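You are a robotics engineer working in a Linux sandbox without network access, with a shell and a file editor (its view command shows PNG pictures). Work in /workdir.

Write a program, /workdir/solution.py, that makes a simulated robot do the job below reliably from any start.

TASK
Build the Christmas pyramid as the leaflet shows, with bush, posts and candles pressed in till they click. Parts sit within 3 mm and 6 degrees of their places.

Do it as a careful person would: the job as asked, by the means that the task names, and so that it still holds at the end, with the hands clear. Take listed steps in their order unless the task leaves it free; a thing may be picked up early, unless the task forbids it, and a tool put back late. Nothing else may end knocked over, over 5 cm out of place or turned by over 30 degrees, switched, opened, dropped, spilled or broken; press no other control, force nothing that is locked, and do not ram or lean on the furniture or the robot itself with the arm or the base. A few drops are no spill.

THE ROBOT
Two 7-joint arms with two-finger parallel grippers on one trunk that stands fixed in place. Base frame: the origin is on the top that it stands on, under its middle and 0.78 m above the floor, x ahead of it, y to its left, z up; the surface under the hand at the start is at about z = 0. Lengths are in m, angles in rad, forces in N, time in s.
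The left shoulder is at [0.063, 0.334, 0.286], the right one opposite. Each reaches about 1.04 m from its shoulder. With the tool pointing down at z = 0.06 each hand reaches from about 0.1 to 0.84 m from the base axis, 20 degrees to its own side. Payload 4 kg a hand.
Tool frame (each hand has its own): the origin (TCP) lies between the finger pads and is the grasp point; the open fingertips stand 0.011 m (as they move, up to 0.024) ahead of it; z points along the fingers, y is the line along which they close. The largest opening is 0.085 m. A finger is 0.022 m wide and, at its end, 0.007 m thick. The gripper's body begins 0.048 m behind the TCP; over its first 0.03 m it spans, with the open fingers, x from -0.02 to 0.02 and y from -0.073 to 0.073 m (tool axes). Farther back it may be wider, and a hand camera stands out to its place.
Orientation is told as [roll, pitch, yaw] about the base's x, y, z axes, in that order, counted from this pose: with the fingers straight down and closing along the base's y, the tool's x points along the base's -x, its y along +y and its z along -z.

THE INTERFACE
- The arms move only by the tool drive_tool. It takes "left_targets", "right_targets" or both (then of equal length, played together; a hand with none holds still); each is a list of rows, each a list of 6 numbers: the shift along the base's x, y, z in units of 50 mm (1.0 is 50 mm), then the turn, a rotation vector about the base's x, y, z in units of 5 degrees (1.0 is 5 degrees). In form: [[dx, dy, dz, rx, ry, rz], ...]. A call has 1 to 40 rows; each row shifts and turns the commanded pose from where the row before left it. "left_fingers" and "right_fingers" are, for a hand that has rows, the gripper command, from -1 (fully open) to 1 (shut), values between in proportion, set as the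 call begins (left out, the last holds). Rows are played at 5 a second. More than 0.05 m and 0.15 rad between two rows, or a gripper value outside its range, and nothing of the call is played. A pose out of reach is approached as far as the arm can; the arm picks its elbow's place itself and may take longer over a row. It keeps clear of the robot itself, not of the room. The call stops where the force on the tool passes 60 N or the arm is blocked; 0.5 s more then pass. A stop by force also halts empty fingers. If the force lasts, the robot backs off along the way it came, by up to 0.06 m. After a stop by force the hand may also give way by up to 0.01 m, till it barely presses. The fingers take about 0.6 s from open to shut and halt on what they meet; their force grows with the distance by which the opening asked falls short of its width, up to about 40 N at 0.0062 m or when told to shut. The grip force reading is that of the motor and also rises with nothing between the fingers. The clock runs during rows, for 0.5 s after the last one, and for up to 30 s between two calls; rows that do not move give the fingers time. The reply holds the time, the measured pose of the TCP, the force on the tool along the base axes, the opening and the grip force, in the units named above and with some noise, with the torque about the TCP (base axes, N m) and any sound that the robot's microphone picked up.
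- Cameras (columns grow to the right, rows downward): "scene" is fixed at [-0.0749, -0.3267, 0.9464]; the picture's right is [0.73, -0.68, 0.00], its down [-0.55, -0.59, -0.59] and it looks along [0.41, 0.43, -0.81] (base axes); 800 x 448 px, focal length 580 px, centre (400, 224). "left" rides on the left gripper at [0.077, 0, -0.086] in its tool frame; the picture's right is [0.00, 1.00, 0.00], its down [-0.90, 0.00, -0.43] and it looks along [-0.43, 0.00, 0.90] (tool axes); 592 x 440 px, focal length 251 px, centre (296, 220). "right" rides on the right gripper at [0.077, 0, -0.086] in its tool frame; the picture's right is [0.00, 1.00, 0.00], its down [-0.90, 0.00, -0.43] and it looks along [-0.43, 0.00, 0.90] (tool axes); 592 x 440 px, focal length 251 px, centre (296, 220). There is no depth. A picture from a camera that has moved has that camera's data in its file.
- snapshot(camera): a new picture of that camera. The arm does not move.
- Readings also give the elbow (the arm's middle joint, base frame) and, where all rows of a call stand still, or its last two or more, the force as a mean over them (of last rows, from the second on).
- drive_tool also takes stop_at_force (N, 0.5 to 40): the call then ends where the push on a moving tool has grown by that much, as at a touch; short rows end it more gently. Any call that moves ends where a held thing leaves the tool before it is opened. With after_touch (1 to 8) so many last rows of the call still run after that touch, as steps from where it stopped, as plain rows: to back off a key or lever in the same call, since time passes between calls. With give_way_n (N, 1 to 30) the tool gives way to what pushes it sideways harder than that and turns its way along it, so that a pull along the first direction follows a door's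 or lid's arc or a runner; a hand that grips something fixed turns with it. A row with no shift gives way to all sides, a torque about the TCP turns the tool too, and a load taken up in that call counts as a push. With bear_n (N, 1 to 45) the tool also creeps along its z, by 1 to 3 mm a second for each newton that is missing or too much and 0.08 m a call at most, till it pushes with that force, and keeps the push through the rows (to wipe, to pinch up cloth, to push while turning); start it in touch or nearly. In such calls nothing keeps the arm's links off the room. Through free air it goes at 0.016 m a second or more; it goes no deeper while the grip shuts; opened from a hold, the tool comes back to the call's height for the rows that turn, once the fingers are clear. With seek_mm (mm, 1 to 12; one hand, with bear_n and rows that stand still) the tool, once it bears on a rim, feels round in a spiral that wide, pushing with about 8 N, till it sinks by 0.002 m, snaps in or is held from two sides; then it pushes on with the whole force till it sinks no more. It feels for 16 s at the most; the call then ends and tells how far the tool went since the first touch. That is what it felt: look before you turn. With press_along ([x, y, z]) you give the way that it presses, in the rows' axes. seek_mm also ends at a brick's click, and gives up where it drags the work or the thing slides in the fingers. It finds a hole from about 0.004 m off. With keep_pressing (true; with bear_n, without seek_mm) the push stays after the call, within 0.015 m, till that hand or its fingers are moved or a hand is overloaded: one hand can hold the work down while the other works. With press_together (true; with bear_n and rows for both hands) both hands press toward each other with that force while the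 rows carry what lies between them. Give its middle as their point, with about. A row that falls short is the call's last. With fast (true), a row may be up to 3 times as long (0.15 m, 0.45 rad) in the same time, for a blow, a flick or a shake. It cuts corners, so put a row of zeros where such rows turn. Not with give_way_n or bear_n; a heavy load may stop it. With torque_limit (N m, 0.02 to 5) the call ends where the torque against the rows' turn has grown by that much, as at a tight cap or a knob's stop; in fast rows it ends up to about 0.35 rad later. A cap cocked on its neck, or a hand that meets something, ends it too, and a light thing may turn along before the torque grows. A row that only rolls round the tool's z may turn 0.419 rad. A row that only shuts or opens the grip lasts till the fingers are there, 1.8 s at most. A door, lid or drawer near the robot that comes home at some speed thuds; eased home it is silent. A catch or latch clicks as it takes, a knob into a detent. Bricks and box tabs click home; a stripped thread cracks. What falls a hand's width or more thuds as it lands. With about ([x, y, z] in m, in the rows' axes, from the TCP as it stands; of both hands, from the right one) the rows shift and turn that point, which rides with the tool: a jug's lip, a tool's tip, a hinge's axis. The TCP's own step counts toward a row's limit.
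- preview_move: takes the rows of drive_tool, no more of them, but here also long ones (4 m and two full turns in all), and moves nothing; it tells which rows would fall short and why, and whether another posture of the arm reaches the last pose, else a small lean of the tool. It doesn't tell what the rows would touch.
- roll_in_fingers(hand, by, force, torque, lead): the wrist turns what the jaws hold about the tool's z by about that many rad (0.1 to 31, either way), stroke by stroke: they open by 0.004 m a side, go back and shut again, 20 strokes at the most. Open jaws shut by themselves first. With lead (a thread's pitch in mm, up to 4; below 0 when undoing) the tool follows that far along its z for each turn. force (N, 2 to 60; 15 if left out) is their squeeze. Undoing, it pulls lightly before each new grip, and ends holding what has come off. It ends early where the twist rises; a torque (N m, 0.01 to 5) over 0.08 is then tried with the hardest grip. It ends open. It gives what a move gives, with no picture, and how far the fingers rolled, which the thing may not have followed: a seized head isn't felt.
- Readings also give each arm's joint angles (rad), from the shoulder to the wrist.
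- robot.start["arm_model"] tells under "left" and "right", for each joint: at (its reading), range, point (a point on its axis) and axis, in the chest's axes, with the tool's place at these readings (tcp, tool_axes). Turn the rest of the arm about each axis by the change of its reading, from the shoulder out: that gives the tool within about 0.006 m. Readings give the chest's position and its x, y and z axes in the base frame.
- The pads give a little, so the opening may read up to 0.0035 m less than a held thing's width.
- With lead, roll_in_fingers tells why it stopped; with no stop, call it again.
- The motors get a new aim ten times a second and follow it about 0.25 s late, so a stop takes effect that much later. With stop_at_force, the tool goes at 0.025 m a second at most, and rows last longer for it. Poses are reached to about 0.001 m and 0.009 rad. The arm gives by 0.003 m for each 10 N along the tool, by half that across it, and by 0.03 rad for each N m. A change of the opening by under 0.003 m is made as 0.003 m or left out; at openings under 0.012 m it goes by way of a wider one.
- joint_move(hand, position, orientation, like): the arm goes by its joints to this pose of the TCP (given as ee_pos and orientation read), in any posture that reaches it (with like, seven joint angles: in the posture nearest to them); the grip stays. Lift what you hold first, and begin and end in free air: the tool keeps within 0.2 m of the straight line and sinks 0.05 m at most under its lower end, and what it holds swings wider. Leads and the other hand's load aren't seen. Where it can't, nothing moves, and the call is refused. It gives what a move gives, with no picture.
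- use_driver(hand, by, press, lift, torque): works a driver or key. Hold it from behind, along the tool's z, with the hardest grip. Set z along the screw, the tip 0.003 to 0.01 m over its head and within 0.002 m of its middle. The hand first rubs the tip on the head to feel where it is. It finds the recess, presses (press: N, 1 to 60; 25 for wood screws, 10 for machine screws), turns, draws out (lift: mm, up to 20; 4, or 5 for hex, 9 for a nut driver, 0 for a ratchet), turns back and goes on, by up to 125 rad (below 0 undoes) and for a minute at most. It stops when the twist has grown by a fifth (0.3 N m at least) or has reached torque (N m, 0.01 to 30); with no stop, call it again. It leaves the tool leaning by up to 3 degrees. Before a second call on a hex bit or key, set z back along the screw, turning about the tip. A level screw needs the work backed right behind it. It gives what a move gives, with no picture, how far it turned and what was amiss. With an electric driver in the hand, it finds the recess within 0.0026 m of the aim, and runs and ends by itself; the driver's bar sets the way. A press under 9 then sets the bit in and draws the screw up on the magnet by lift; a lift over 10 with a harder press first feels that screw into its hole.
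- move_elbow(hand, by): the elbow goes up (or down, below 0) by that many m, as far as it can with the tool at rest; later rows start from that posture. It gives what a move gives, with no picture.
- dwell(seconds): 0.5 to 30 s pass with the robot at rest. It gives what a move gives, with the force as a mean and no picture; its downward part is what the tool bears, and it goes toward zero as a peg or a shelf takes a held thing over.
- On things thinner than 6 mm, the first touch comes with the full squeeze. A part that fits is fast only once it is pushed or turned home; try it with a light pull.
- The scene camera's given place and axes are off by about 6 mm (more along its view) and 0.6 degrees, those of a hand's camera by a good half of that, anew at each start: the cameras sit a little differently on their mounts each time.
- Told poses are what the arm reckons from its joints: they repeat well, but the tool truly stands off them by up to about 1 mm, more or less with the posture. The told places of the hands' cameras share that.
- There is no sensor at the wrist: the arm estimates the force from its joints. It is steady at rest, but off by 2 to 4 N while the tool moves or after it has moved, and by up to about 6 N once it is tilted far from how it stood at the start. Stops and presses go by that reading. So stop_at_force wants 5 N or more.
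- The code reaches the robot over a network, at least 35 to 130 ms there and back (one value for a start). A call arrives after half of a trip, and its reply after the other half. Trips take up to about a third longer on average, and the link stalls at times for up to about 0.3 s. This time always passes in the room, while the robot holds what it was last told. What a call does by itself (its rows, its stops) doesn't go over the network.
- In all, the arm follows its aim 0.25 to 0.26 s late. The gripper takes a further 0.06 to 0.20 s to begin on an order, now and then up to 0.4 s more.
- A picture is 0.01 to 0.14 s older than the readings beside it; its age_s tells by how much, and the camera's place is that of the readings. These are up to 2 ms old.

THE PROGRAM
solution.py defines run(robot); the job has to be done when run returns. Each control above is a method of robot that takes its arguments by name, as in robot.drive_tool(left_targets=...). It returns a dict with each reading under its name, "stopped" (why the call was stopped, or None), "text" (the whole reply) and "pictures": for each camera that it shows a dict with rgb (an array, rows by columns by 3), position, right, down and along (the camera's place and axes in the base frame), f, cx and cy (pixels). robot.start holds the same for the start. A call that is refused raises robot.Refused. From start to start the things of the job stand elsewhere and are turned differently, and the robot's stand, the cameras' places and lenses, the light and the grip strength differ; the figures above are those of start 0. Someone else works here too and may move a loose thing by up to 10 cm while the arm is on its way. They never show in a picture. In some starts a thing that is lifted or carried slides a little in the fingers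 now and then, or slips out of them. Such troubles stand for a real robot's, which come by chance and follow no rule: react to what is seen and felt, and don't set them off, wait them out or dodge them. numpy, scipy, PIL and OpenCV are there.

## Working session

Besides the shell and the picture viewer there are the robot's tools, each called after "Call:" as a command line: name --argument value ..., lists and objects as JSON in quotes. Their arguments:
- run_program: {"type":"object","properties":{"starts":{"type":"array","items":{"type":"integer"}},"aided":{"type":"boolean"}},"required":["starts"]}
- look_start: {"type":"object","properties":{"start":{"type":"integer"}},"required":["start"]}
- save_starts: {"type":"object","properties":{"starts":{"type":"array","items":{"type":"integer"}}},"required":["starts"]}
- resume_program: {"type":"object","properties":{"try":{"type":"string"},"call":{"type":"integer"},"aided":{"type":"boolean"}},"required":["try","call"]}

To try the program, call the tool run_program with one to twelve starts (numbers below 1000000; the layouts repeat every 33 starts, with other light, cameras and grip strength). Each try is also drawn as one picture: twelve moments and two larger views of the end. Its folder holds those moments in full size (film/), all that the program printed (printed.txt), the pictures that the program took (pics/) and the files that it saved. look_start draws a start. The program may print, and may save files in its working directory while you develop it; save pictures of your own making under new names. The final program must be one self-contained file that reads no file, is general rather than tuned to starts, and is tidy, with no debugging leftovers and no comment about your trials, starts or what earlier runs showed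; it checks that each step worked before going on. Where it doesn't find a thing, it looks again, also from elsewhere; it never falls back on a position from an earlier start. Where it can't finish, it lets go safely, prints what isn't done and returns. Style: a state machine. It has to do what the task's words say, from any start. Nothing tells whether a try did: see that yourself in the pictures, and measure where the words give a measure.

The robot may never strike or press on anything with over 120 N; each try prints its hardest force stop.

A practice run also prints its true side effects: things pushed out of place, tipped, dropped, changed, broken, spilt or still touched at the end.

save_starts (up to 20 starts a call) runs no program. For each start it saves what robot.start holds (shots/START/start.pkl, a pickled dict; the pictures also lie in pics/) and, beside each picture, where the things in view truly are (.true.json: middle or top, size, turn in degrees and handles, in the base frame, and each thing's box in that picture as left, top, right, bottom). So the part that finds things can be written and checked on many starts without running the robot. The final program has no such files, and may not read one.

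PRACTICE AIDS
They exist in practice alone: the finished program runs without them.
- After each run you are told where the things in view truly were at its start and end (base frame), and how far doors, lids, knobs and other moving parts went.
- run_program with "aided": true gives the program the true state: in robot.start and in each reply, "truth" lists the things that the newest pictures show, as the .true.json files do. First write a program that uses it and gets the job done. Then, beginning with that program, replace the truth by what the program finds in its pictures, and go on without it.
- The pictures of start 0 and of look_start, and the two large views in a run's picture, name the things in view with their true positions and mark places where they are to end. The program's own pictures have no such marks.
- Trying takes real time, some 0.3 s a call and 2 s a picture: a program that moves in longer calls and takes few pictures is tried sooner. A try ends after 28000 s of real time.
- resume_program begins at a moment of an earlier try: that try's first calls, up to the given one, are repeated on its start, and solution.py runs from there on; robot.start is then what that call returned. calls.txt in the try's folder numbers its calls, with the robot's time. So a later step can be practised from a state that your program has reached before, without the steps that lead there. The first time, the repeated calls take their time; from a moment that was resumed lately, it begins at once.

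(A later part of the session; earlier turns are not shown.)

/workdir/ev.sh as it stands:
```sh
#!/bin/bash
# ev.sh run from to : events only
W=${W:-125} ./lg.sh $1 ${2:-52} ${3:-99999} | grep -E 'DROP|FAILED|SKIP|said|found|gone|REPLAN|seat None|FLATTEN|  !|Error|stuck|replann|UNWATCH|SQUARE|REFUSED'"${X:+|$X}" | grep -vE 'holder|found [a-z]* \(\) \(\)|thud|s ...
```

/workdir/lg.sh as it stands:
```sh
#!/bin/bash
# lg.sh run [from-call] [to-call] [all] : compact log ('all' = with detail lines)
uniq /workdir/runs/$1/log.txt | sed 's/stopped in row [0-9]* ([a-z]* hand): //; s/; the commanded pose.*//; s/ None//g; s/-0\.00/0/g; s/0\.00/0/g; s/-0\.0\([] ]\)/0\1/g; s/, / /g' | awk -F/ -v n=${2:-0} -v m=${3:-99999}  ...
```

```bash
cd /workdir && for r in runs/034_*; do n=$(basename $r); echo $n $(./ev.sh $n | grep -E 'FAILED|far slide|ASIDE' | cut -d' ' -f3- | sort | uniq -c | tr -s ' ' | tr '\n' ';'); done | cut -c1-250; ./lg.sh 034_start217 740 | tail -8; ./lg.sh 034_start217 52 | grep -E 'askew|SQUARE' | tail -4
```

```text
034_start212
034_start213
034_start214
034_start215
034_start216
034_start217
034_start218
034_start219 1 APPROACH the hub is not where it was; 1 GRASP the fingers missed the hub;
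034_start220
034_start221
034_start222
034_start223
744/1164 foot 0.51 1303.84 [357.8 -79.0 10.5 0.1 0.1 -0.3]
744/1164 seat? spindle 0 False 0.03 5.19 [0.06 0.11 0 -0.03 0.01 0] 
744/1164 seat? spruce 0 True 0.48 232.18 [-1.47 -0.65 -2.22 -2.82 1.90 -0.07] 
744/1164 hub 0.44 2357.73 [358.9 -79.2 183.4 0.2 -0.8 -63.6] 
744/1164 seat? hub 0 True 0.44 2408.91 [0.8 0.1 -3.1 0.5 -0.7 -0.1] 
744/1164 found vane holder (0.60 0.55 0.33 0.31) 
686/1062 FITTED vane 5  askew 0
720/1130 FITTED vane 2  askew -5.73
720/1130 SQUARE 5.73
729/1140 FITTED vane 2  askew 0
```

```bash
cd /workdir && ls && wc -l src/*.py && cp -r src data/src_v9b
```

```text
build.sh
data
dev
ev.sh
lg.sh
m.py
mont.py
o
pics
runs
shots
solution.py
src
start0
tab.py
v
   119 src/10_geometry.py
   102 src/20_arm.py
   163 src/30_shapes.py
    82 src/40_parts.py
    55 src/45_gripper.py
   205 src/50_vision.py
    28 src/55_calibrate.py
   194 src/58_search.py
   186 src/60_hand.py
   354 src/65_world.py
   408 src/70_plan.py
   211 src/75_measure.py
   573 src/80_job.py
  2680 total
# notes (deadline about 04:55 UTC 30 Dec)
shots/0..32 saved. tab.py tabulates truth.
Leaflet order: 1 foot,2 bush(click),3 spindle,4 turntable over spindle,5 3 spruces,6 2 posts(click),7 beam,8 4 candles(click),9 hub,10 6 vanes
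Layout: foot (0.36,fy) fy in -0.08..0.12; mat top z .009; all 33 layouts count as 'shown' already (say so at the end).
Scattered: beam (x .07-.2, maybe tilted on mat edge), vanes 1-3 fallen (tilt 33, 87...), spruce may lie (starts 5,6,32), turntable tilted on mat edge.
mont.py out cols scale files.. makes a montage. runs/004_start0/pics has close-ups (left: hub,bush,vanes; right 135-159: candles, posts, spindle, turntable)
drive_tool silently falls short (no 'stopped') if other arm is near / J7 limit -> check poses, use joint_move(like=) w/ own IK. J7=+-pi when camera faces own arm base.
Plan: model-based edge fitting (multi-view), hand-eye self-calibration on foot, generic grasp planner w/ collision model, in-hand measurement, recovery from drops.
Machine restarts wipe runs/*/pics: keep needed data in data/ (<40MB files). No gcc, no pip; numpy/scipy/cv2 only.
Source is in src/*.py (concatenated by build.sh into solution.py); experiments in dev/
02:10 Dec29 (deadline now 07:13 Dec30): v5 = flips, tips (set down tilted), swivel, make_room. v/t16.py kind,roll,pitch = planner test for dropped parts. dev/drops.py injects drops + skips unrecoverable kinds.
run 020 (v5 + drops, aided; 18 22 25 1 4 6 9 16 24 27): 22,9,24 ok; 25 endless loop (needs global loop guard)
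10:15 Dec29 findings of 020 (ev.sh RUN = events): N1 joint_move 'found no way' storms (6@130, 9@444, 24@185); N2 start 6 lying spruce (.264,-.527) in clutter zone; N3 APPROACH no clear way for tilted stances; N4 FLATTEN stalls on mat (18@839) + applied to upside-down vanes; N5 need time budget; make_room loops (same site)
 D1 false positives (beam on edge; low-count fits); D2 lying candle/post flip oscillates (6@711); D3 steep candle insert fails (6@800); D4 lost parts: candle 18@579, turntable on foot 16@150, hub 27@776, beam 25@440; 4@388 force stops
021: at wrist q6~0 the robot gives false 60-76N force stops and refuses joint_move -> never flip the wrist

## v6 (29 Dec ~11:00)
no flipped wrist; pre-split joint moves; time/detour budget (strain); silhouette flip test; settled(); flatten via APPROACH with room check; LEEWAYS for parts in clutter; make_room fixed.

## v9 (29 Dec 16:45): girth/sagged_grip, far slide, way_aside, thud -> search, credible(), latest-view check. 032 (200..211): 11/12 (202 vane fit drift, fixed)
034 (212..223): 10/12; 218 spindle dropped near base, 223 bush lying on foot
```

```bash
cd /workdir && cat src/70_plan.py
```

```text
# ---------------------------------------------------------------- the leaflet's steps, and ways to grip

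@dataclass
class Step:
    kind: Kind
    parent: Kind
    seats: list         # poses in the parent's frame
    depth: float        # the way from the first touch to the seat
    clicks: bool = False
    droop: float = 0.0  # by which the part sags in its seat once it is let go

    def resting(self, parent, number):
        return parent.place @ self.seats[number] @ pose(rotation=turn(Y * self.droop))


def seat(x, y, z, yaw=0.0):
    return pose(np.array([x, y, z]) * MM, turn(Z * yaw))


SHOULDER, TIP = 152.5 * MM, 176 * MM    # heights on the spindle
STEPS = {step.kind: step for step in (
    Step(BUSH, FOOT, [seat(0, 0, 20)], 8 * MM, clicks=True),
    Step(SPINDLE, FOOT, [seat(0, 0, 23)], 20 * MM),
    Step(TURNTABLE, SPINDLE, [seat(0, 0, 25, math.pi)], 151 * MM),
    Step(SPRUCE, TURNTABLE, [seat(*at, 6) for at in SPRUCE_RINGS], 6 * MM),
    Step(POST, FOOT, [seat(*at, 20) for at in POST_SOCKETS], 10 * MM, clicks=True),
    Step(BEAM, FOOT, [seat(0, 0, 152, math.pi / 2)], 47 * MM),
    Step(CANDLE, FOOT, [seat(*at, 20) for at in CANDLE_CUPS], 11 * MM, clicks=True),
    Step(HUB, SPINDLE, [pose(SHOULDER * Z)], TIP - SHOULDER),
    Step(VANE, HUB, [shifted(frame, 6 * MM * Z) for frame in VANE_SOCKETS], 12 * MM, droop=4.7 * DEG))}
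THREADED = (TURNTABLE, BEAM, HUB)   # these go over the spindle


@dataclass(eq=False)
class Grasp:
    tool: np.ndarray    # in the part's frame
    point: np.ndarray
    width: float
    cost: float
    firm: bool = True   # good enough to fit the part with, not only to move it
    turns_into: object = None

    @property
    def held(self):
        """The grasp as it is once the fingers have shut."""
        return self.turns_into or self


def pinch(point, width, reach, pitches, cost=0.0, yaws=(0,), roll=0, firm=True):
    """Grasps on a point of a part, with the fingertips `reach` mm beyond it."""
    point, grasps = np.array(point) * MM, []
    for yaw, pitch in itertools.product(yaws, pitches):
        rotation = turn(X * roll * DEG) @ tool_turn(yaw * DEG, pitch * DEG)
        tool = pose(point + (reach * MM - fingertip(width * MM)) * rotation[:, 2], rotation)
        grasps.append(Grasp(tool, point, width * MM, cost + abs(pitch) / 30, firm))
    return grasps


def righting(roll, reach, cost):
    """Grasps that meet a fallen vane's stem aslant; it rolls upright between the fingers, and its blade rises a little."""
    point, pitches = (14, 0, 18.5), SLANTS[:7]
    return [replace(aslant, turns_into=upright) for yaw, way in ((0, 1), (180, -1))
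            for aslant, upright in zip(pinch(point, 13, reach, pitches, cost, (yaw,), roll, firm=False),
                                       pinch(point, 7.9, reach, np.add(pitches, way * roll / 8), cost, (yaw,)))]


def pokes(site, point, pitches):
    """Ways to set the shut fingertips on a point in the room, as grasps on the thing at a site."""
    grasps, back = [], inverse(site.place)
    for yaw, pitch in itertools.product(steps(8, 1) * 2 * math.pi if site.thing.kind.folds else (0,), pitches):
        rotation = tool_turn(yaw, pitch * DEG)
        lowest = np.array([-11 * MM * np.sign(pitch), 0, fingertip(0)])
        grasps.append(Grasp(back @ pose(point - rotation @ lowest, rotation), carry(back, point), 0.0, abs(pitch) / 15))
    return grasps


def blade_edges(place):
    """The lower and the higher edge of a vane's blade, near its end."""
    return sorted(carry(place @ BLADE_FRAME, MM * np.array([(80, 20, 0), (80, -20, 0)])), key=lambda point: point[2])


SLANTS = (0, 12, -12, 25, -25, 40, -40, 55, -55)
STEEP = (48, -48, 55, -55, 62, -62)     # for raising a part that lies
ACROSS = (90, -90, 70, -70, 110, -110)  # for moving it as it lies
UNDER = (125, -125, 135, -135)          # for a part that lies upside down


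def along(*spots):
    """Grasps for moving a slim part as it lies, each at a height on it and with its width there."""
    return [grasp for rank, (height, width) in enumerate(spots)
            for grasp in pinch((0, 0, height), width, 4, ACROSS[:2], 0.3 * rank, firm=False)
            + pinch((0, 0, height), width, 1.5, ACROSS[2:], 0.3 * rank, firm=False)]


GRASPS = {
    BUSH: pinch((0, 0, 17), 19.8, 6, (0,))
    + pinch((0, 0, 19), 19.8, 3, SLANTS[1:5], 0.5)
    + pinch((0, 0, 12.5), 19.8, 0.5, STEEP, firm=False)
    + pinch((0, 0, 10.5), 19.8, 0.5, UNDER, firm=False)
    + along((11.5, 19.8)),
    SPINDLE: pinch((0, 0, 120), 7.6, 15, SLANTS)
    + pinch((0, 0, 75), 7.6, -1.5, STEEP, 1.0)
    + along((70, 7.6), (42, 7.6), (105, 7.6), (12, 7.6)),
    TURNTABLE: pinch((0, 0, 21), 20, 4, (50, 58, -42), yaws=(0, 60))
    + pinch((0, 0, 20), 20, 9, (0,), yaws=(0, 30, 60, 90)),
    SPRUCE: pinch((0, 0, 26), 22.4, 7, SLANTS)
    + pinch((0, 0, 26), 22.4, 2.5, STEEP, 1.0)
    + along((21, 24), (32, 22.4), (8, 25), (-1, 16.8)),
    POST: pinch((0, 0, 100), 16, 15, (0,))
    + pinch((0, 0, 105), 16, 8, SLANTS[1:], 0.5)
    + pinch((0, 0, 100), 16, 0, STEEP, 1.0)
    + pinch((0, 0, 70), 15, 0, STEEP, 2.0)
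    + along((72, 15), (48, 15.5), (96, 15.5), (20, 17), (122, 17)),
    BEAM: pinch((0, 0, 7), 26, 4, (0,))
    + pinch((0, 0, 7), 26, 1.5, (0, 12, -12), 0.5)
    + pinch((30, 0, 7), 26, 4, (0,), 0.8, (0, 180))
    + pinch((0, 0, 9), 26, 1.5, (25, -25), 0.5)
    + [grasp for x, pitch in itertools.product((0, 45, 70), SLANTS)
       for grasp in pinch((x, 0, 5.5 + abs(pitch) / 6.5), 26, 1.5, (pitch,), 1.0, (0, 180), firm=False)],
    CANDLE: pinch((0, 0, 45), 13.6, 15, (0,))
    + pinch((0, 0, 48), 13.6, 6, SLANTS[1:], 0.7)
    + pinch((0, 0, 42), 13.6, -1.5, STEEP, 1.0)
    + along((33, 13.6), (56, 13.6), (8, 13.6)),
    HUB: pinch((0, 0, 28), 17.2, 7, (0,), yaws=(0, 30))
    + pinch((0, 0, 30), 17.2, 4, SLANTS[1:5], 0.7)
    + pinch((0, 0, 29), 17.2, 4, STEEP[:2], 1.0, (0, 30), firm=False)
    + pinch((0, 0, 3), 58, 5, ACROSS[:1] + UNDER[:1], 1.0, (0, 15, 30, 45), firm=False),
    VANE: pinch((14, 0, 18.5), 7.9, 4, SLANTS[:5], 0, (0, 180))
    + pinch((14, 0, 18.5), 7.9, 1.5, SLANTS[:7], 0.5, (0, 180))
    + righting(18, 4, 0.6) + righting(32, 4, 0.8) + righting(32, 2, 1.2) + righting(44, 2.5, 2.0)
    + pinch((35, 0, 19.3), 28, 4, SLANTS[:7], 1.0, (0, 180), 30, firm=False)
    + pinch((85, 0, 19.3), 42, 2, SLANTS, 2.0, (0, 180), 30, firm=False)
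    + [grasp for x, width in ((35, 28), (60, 36), (85, 42))
       for grasp in pinch((x, 0, 19.3), width, 3, [180 + slant for slant in SLANTS], -3, (0, 180), 30, firm=False)]
    + [grasp for roll, width in ((70, 12.6), (87, 11.4), (-92, 11.4))
       for grasp in pinch((17, 0, 18.5), width, 2.5, SLANTS[:7], 2.0, (0, 180), roll, firm=False)]
    + pinch((0, 0, 0), 10, 2, ACROSS, 0.5, (90, 270), firm=False)
    + pinch((0, 0, 5), 7.8, 1.5, UNDER + (145, -145), 0, (0, 180), firm=False)
    + pinch((0, 0, 4), 7.8, 4, (180,), -4, (0, 180), firm=False),
}


# ---------------------------------------------------------------- choosing a hand, a grasp and where they go

BACK = 0.05         # how far from a part a hand comes in and draws off
AWKWARD = 12.0      # the cost of a wrist that is bent backward and would straighten as the hand rises


@dataclass(eq=False)
class Site:
    """A place where a thing is or could be put."""
    thing: Thing
    place: np.ndarray
    rise: float = 0.025     # how far straight up the hand has to be free
    seat: int = None
    cost: float = 0.0
    steady: bool = True     # it stays as it is put there
    aside: np.ndarray = field(default_factory=lambda: 0 * Z)    # the shift that has to come before the rise


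@dataclass(order=True)
class Stance:
    """One way for a hand to stand at a site; its opening and its way off are set once it has been judged."""
    cost: float
    site: Site = field(compare=False)
    place: np.ndarray = field(compare=False)
    tool: np.ndarray = field(compare=False)
    opening: float = field(compare=False, default=None)
    away: np.ndarray = field(compare=False, default=None)


@dataclass
class Plan:
    hand: Hand
    grasp: Grasp
    take: Stance
    put: Stance


def likenesses(kind, place):
    """The poses that look like this one; of a round part that lies, the first has a level y axis."""
    if not kind.folds and place[2, 2] < 0.9:
        place = place @ pose(rotation=turn(Z * math.atan2(place[2, 1], place[2, 0])))
    return [place @ spin for spin in kind.turns()]


class Stances:
    """The stances for one hand and grasp, cheapest first, each judged only when its turn comes."""

    def __init__(self, planner, hand, grasp, sites):
        self.planner, self.world, self.hand, self.grasp, self.sites = planner, planner.world, hand, grasp, sites
        self.queue = None

    @property
    def bound(self):
        return 0.0 if self.queue is None else self.queue[0].cost if self.queue else math.inf

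    @property
    def best(self):
        return self.queue[0] if self.queue and self.queue[0].away is not None else None

    def advance(self):
        if self.queue is None:
            self.queue = sorted(self.reachable())
            return
        stance = heapq.heappop(self.queue)
        choice = min(self.ways_in(stance), key=lambda way: way[0], default=None)
        if choice:
            stance.cost, stance.opening, stance.away = stance.cost + choice[0], *choice[1:]
            heapq.heappush(self.queue, stance)

    def cheapest(self):
        while self.bound < math.inf and not self.best:
            self.advance()
        return self.best

    def reachable(self):
        for site in self.sites:
            for place in likenesses(site.thing.kind, site.place):
                tool = place @ self.grasp.tool
                across = -self.hand.side * tool[1, 3]
                if self.grasp.turns_into and lean_of(place) < 20 * DEG:
                    continue
                if tool[2, 2] < -0.35 and across < 0.22 and self.world.height(jaws_shape(half_mm(self.grasp.width)), tool) > 1.2 * MM:
                    joints, cost = self.hand.arm.best(tool)
                    if cost < 8:
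                        if abs(joints[4]) > 1.6 and self.hand.arm.glide(joints, shifted(tool, 0.22 * Z)) is None:
                            cost += AWKWARD
                        cost += site.cost + 0.1 * abs(joints - self.hand.joints).max() + 0.8 * (1 + tool[2, 2])
                        yield Stance(cost + self.planner.distrust(self.hand, tool), site, place, tool)

    def room(self, stance, opening, offsets):
        shape, least = hand_shape(half_mm(opening)), math.inf
        for offset in offsets:
            tool = shifted(stance.tool, offset)
            least = min(least, self.world.clearance(shape, tool, self.hand.other.parked_links, stance.site.thing))
            if least < 1.5 * MM or self.world.height(shape, tool) < 1.2 * MM:
                return 0.0
        return least

    def clears_part(self, stance, opening, away):
        shape, part = hand_shape(half_mm(opening)), [(stance.site.thing.kind.shape, stance.place)]
        return all(nearness(shape, shifted(stance.tool, d * away), part) > 0.8 * MM for d in (0, 0.006, 0.013, 0.022, 0.035))

    def ways_in(self, stance):
        """The openings and directions that have room at a stance, each with what its nearness to things costs."""
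        tool, arm, rise, aside = stance.tool, self.hand.arm, stance.site.rise, stance.site.aside
        way_out = [share * aside for share in np.arange(0, np.linalg.norm(aside), 0.015) / max(np.linalg.norm(aside), MM)]
        way_out += [aside + up * Z for up in (0, rise, *np.arange(0.012, rise, 0.025), rise + 0.03)]
        least = self.room(stance, self.grasp.width, way_out)
        joints = arm.best(tool)[0]
        if not least or self.world.forearm_room(self.hand, joints) < 0.01:
            return
        if any(arm.glide(joints, shifted(tool, by)) is None for by in (-BACK * tool[:3, 2], aside + (rise + 0.05) * Z)):
            return
        other_arm = self.hand.other.parked_links
        robot = min(self.world.robot_room(hand_shape(20), shifted(tool, up * Z), other_arm) for up in (0, 0.1))
        if robot < 4 * MM:
            return
        for slack in (8 * MM, 5 * MM, 3 * MM) if self.grasp.width else (0.0,):
            opening = self.grasp.width + 2 * slack
            for away in (Z, -tool[:3, 2]) if tool[2, 2] > -0.99 else (-tool[:3, 2],):
                room = min(least, self.room(stance, opening, [d * away for d in (0, 0.015, 0.03, BACK)]))
                if room and self.clears_part(stance, opening, away):
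                    cost = 3 * max(0.0, 1 - room / 0.012) ** 2 + 1.5 * max(0.0, 1 - robot / 0.05) + 60 * (8 * MM - slack)
                    yield cost, opening, away
                    if room >= min(least, 0.008):
                        return


class Planner:
    """Finds ways to move parts; it grows wary of stances that went wrong."""

    def __init__(self, world):
        self.world, self.failures = world, []
        self.jams = 0   # how often a vane did not roll upright in the fingers

    def distrust(self, hand, tool):
        return 2.0 * sum(other is hand and bool(np.less(gap(tool, failed), (0.025, 0.35)).all())
                         for other, failed in self.failures)

    def seats(self, thing):
        """The free seats for a part; those that keep a rotor balanced cost less."""
        step = STEPS[thing.kind]
        taken = [t.seat for t in self.world.fitted(thing.kind)]
        sites = [Site(thing, self.world.first(step.parent).place @ place, step.depth + 0.01, number)
                 for number, place in enumerate(step.seats) if number not in taken]
        for site in sites if step.parent is HUB else ():
            site.cost = 0.7 * np.linalg.norm(sum(step.seats[number][:3, 0] for number in [site.seat, *taken]))
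        return sites

    def spare_sites(self, thing, attitudes=None):
        """Free places on the mat at which a part can be set down to be gripped anew."""
        world, kind = self.world, thing.kind
        slab, place = world.mat
        half = slab.solids[0].outline.max(0) - 0.04
        spots = carry(place, list(itertools.product(np.arange(-half[0], half[0], 0.02), np.arange(-half[1], half[1], 0.02), [0])))
        cloud = np.concatenate([carry(where, shape.sparse) for shape, where in world.bodies(thing)])
        room = np.array([(np.linalg.norm(level(cloud - spot), axis=1) - 0.3 * cloud[:, 2]).min() for spot in spots])
        room = np.minimum(room, np.minimum(world.zone_room(spots) - 0.04, 0.12)) - 0.3 * np.maximum(0, 0.24 - spots[:, 0])
        sites = []
        for _ in range(5):
            spot, cost = spots[room.argmax()], 10 * (0.12 - room.max())
            room[np.linalg.norm(spots - spot, axis=1) < 0.08] = -1
            for rank, (roll, pitch) in enumerate(kind.spares if attitudes is None else attitudes):
                for yaw in (0,) if (roll, pitch) == (0, 0) and not kind.folds else steps(8, 1) * 2 * math.pi / max(kind.folds, 1):
                    lying = laid(kind.shape, rest_turn(yaw, roll, pitch), spot)
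                    if nearness(kind.shape, lying, world.bodies(thing)) > 0.012:
                        sites.append(Site(thing, lying, cost=cost + 2 * rank + 2 * max(0.0, lying[0, 2]),
                                          steady=(roll, pitch) in kind.rests))
        return sites

    def move(self, takes, puts, active, limit=12.0, grasps=None):
        """The cheapest plan that takes a part from one of some sites to one of some others."""
        to_seat = puts[0].seat is not None
        grasps = grasps or [grasp for grasp in GRASPS[takes[0].thing.kind] if grasp.held.firm or not to_seat]
        ways = [(grasp.cost + 0.7 * (hand is not active) + self.jams * bool(grasp.turns_into), Stances(self, hand, grasp, takes),
                 Stances(self, hand, grasp.held if to_seat else grasp, puts)) for grasp in grasps for hand in self.world.hands]
        while True:
            cost, take, put = min(((c + t.bound + p.bound, t, p) for c, t, p in ways), key=lambda way: way[0])
            if cost > limit:
                return None
            if take.best and put.best:
                log('cost', cost, take.best.cost, put.best.cost, detail=True)  #dev
                return Plan(take.hand, take.grasp, take.best, put.best)
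            (take if not take.best and (put.best or take.bound <= put.bound) else put).advance()

    def fit(self, take, active):
        """A plan that takes a part straight to a seat."""
        return self.move([take], self.seats(take.thing), active)

    def set_down(self, take, active, spare, then=None):
        """A plan that sets a part down at one of some sites from which there is a way on."""
        for _ in range(10):
            plan = spare and self.move([take], spare, active, 20.0)
            if not plan or not then or then(plan.put.site, plan.hand):
                return plan
            spare.remove(plan.put.site)
        return None

    def regrip(self, take, active):
        return self.set_down(take, active, self.spare_sites(take.thing), self.fit)

    def right(self, take, active):
        """A plan that leaves an overturned part more nearly the right way up."""
        kind = take.thing.kind
        better = [a for a in kind.spares + kind.tips if lean_of(rest_turn(0, *a)) < lean_of(take.place) - 30 * DEG]
        return self.set_down(take, active, self.spare_sites(take.thing, better))

    def flatten(self, take, active):
        """A plan that presses on the raised edge of a fallen vane's blade, if that has room to come down."""
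        low, high = blade_edges(take.place)
        if take.thing.kind is not VANE or not 35 * DEG < lean_of(take.place) < 100 * DEG or high[2] - low[2] < 6 * MM:
            return None
        landing = low + math.dist(low, high) * unit(level(high - low)) + 5 * MM * Z
        landing = landing + np.outer((-0.035, -0.015, 0.01), take.place[:3, 0])
        if min(shape.distance(carry(inverse(where), landing)).min() for shape, where in self.world.bodies(take.thing)) < 9 * MM:
            return None
        if max(self.world.floor(point, VANE) for point in landing) > low[2] + 5 * MM:
            return None
        return self.poke(take, high + 8 * MM * Z, (0, 20, 35), active)

    def swivel(self, take, active):
        """A plan that moves an overturned part, as it lies, to where it can be flattened or righted."""
        rest = max(take.thing.kind.rests, key=lambda a: rest_turn(0, *a)[2] @ likenesses(take.thing.kind, take.place)[0][2, :3])
        return self.set_down(take, active, self.spare_sites(take.thing, [rest]),
                             lambda site, hand: self.flatten(site, hand) or self.right(site, hand))

    def make_room(self, take, active):
        """A plan that takes away a loose part which keeps the hands from this one."""
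        world, thing, everything = self.world, take.thing, self.world.things

        def ways(without):
            world.things = [t for t in everything if t not in without]
            count = sum(bool(self.stance(hand, grasp, [take])) for grasp in GRASPS[thing.kind] for hand in world.hands)
            world.things = everything
            return count

        near = sorted((t for t in everything if t.kind in STEPS and not t.parent and t is not thing),
                      key=lambda t: nearness(thing.kind.shape, thing.place, [t.body], 0.2))[:3]
        at_present = ways(())
        for blockers in (*itertools.combinations(near, 1), *itertools.combinations(near, 2), near):
            for blocker in blockers if ways(blockers) > at_present else ():
                aside = [site for site in self.spare_sites(blocker) if math.dist(site.place[:3, 3], thing.middle) > 0.15]
                plan = self.set_down(self.site_of(blocker), active, aside)
                if plan:
                    return plan
        return None

    def site_of(self, thing):
        aside = self.world.way_aside(thing)
        return Site(thing, thing.place, self.world.way_out(thing, aside), aside=aside)

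    def next_move(self, things, active):
        """A plan that fits one of these loose parts, or else brings that nearer."""
        takes, ways = [self.site_of(thing) for thing in things], (self.flatten, self.regrip, self.right, self.swivel, self.make_room)
        detours = (way(take, active) for way in ways for take in takes)
        return self.move(takes, self.seats(things[0]), active) or next(filter(None, detours), None)

    def poke(self, site, point, pitches, active):
        """A plan that brings shut fingertips to a point over a thing."""
        sites = [Site(site.thing, site.place)]
        return self.move(sites, sites, active, 20.0, pokes(site, point, pitches))

    def stance(self, hand, grasp, sites):
        return Stances(self, hand, grasp, sites).cheapest()
```

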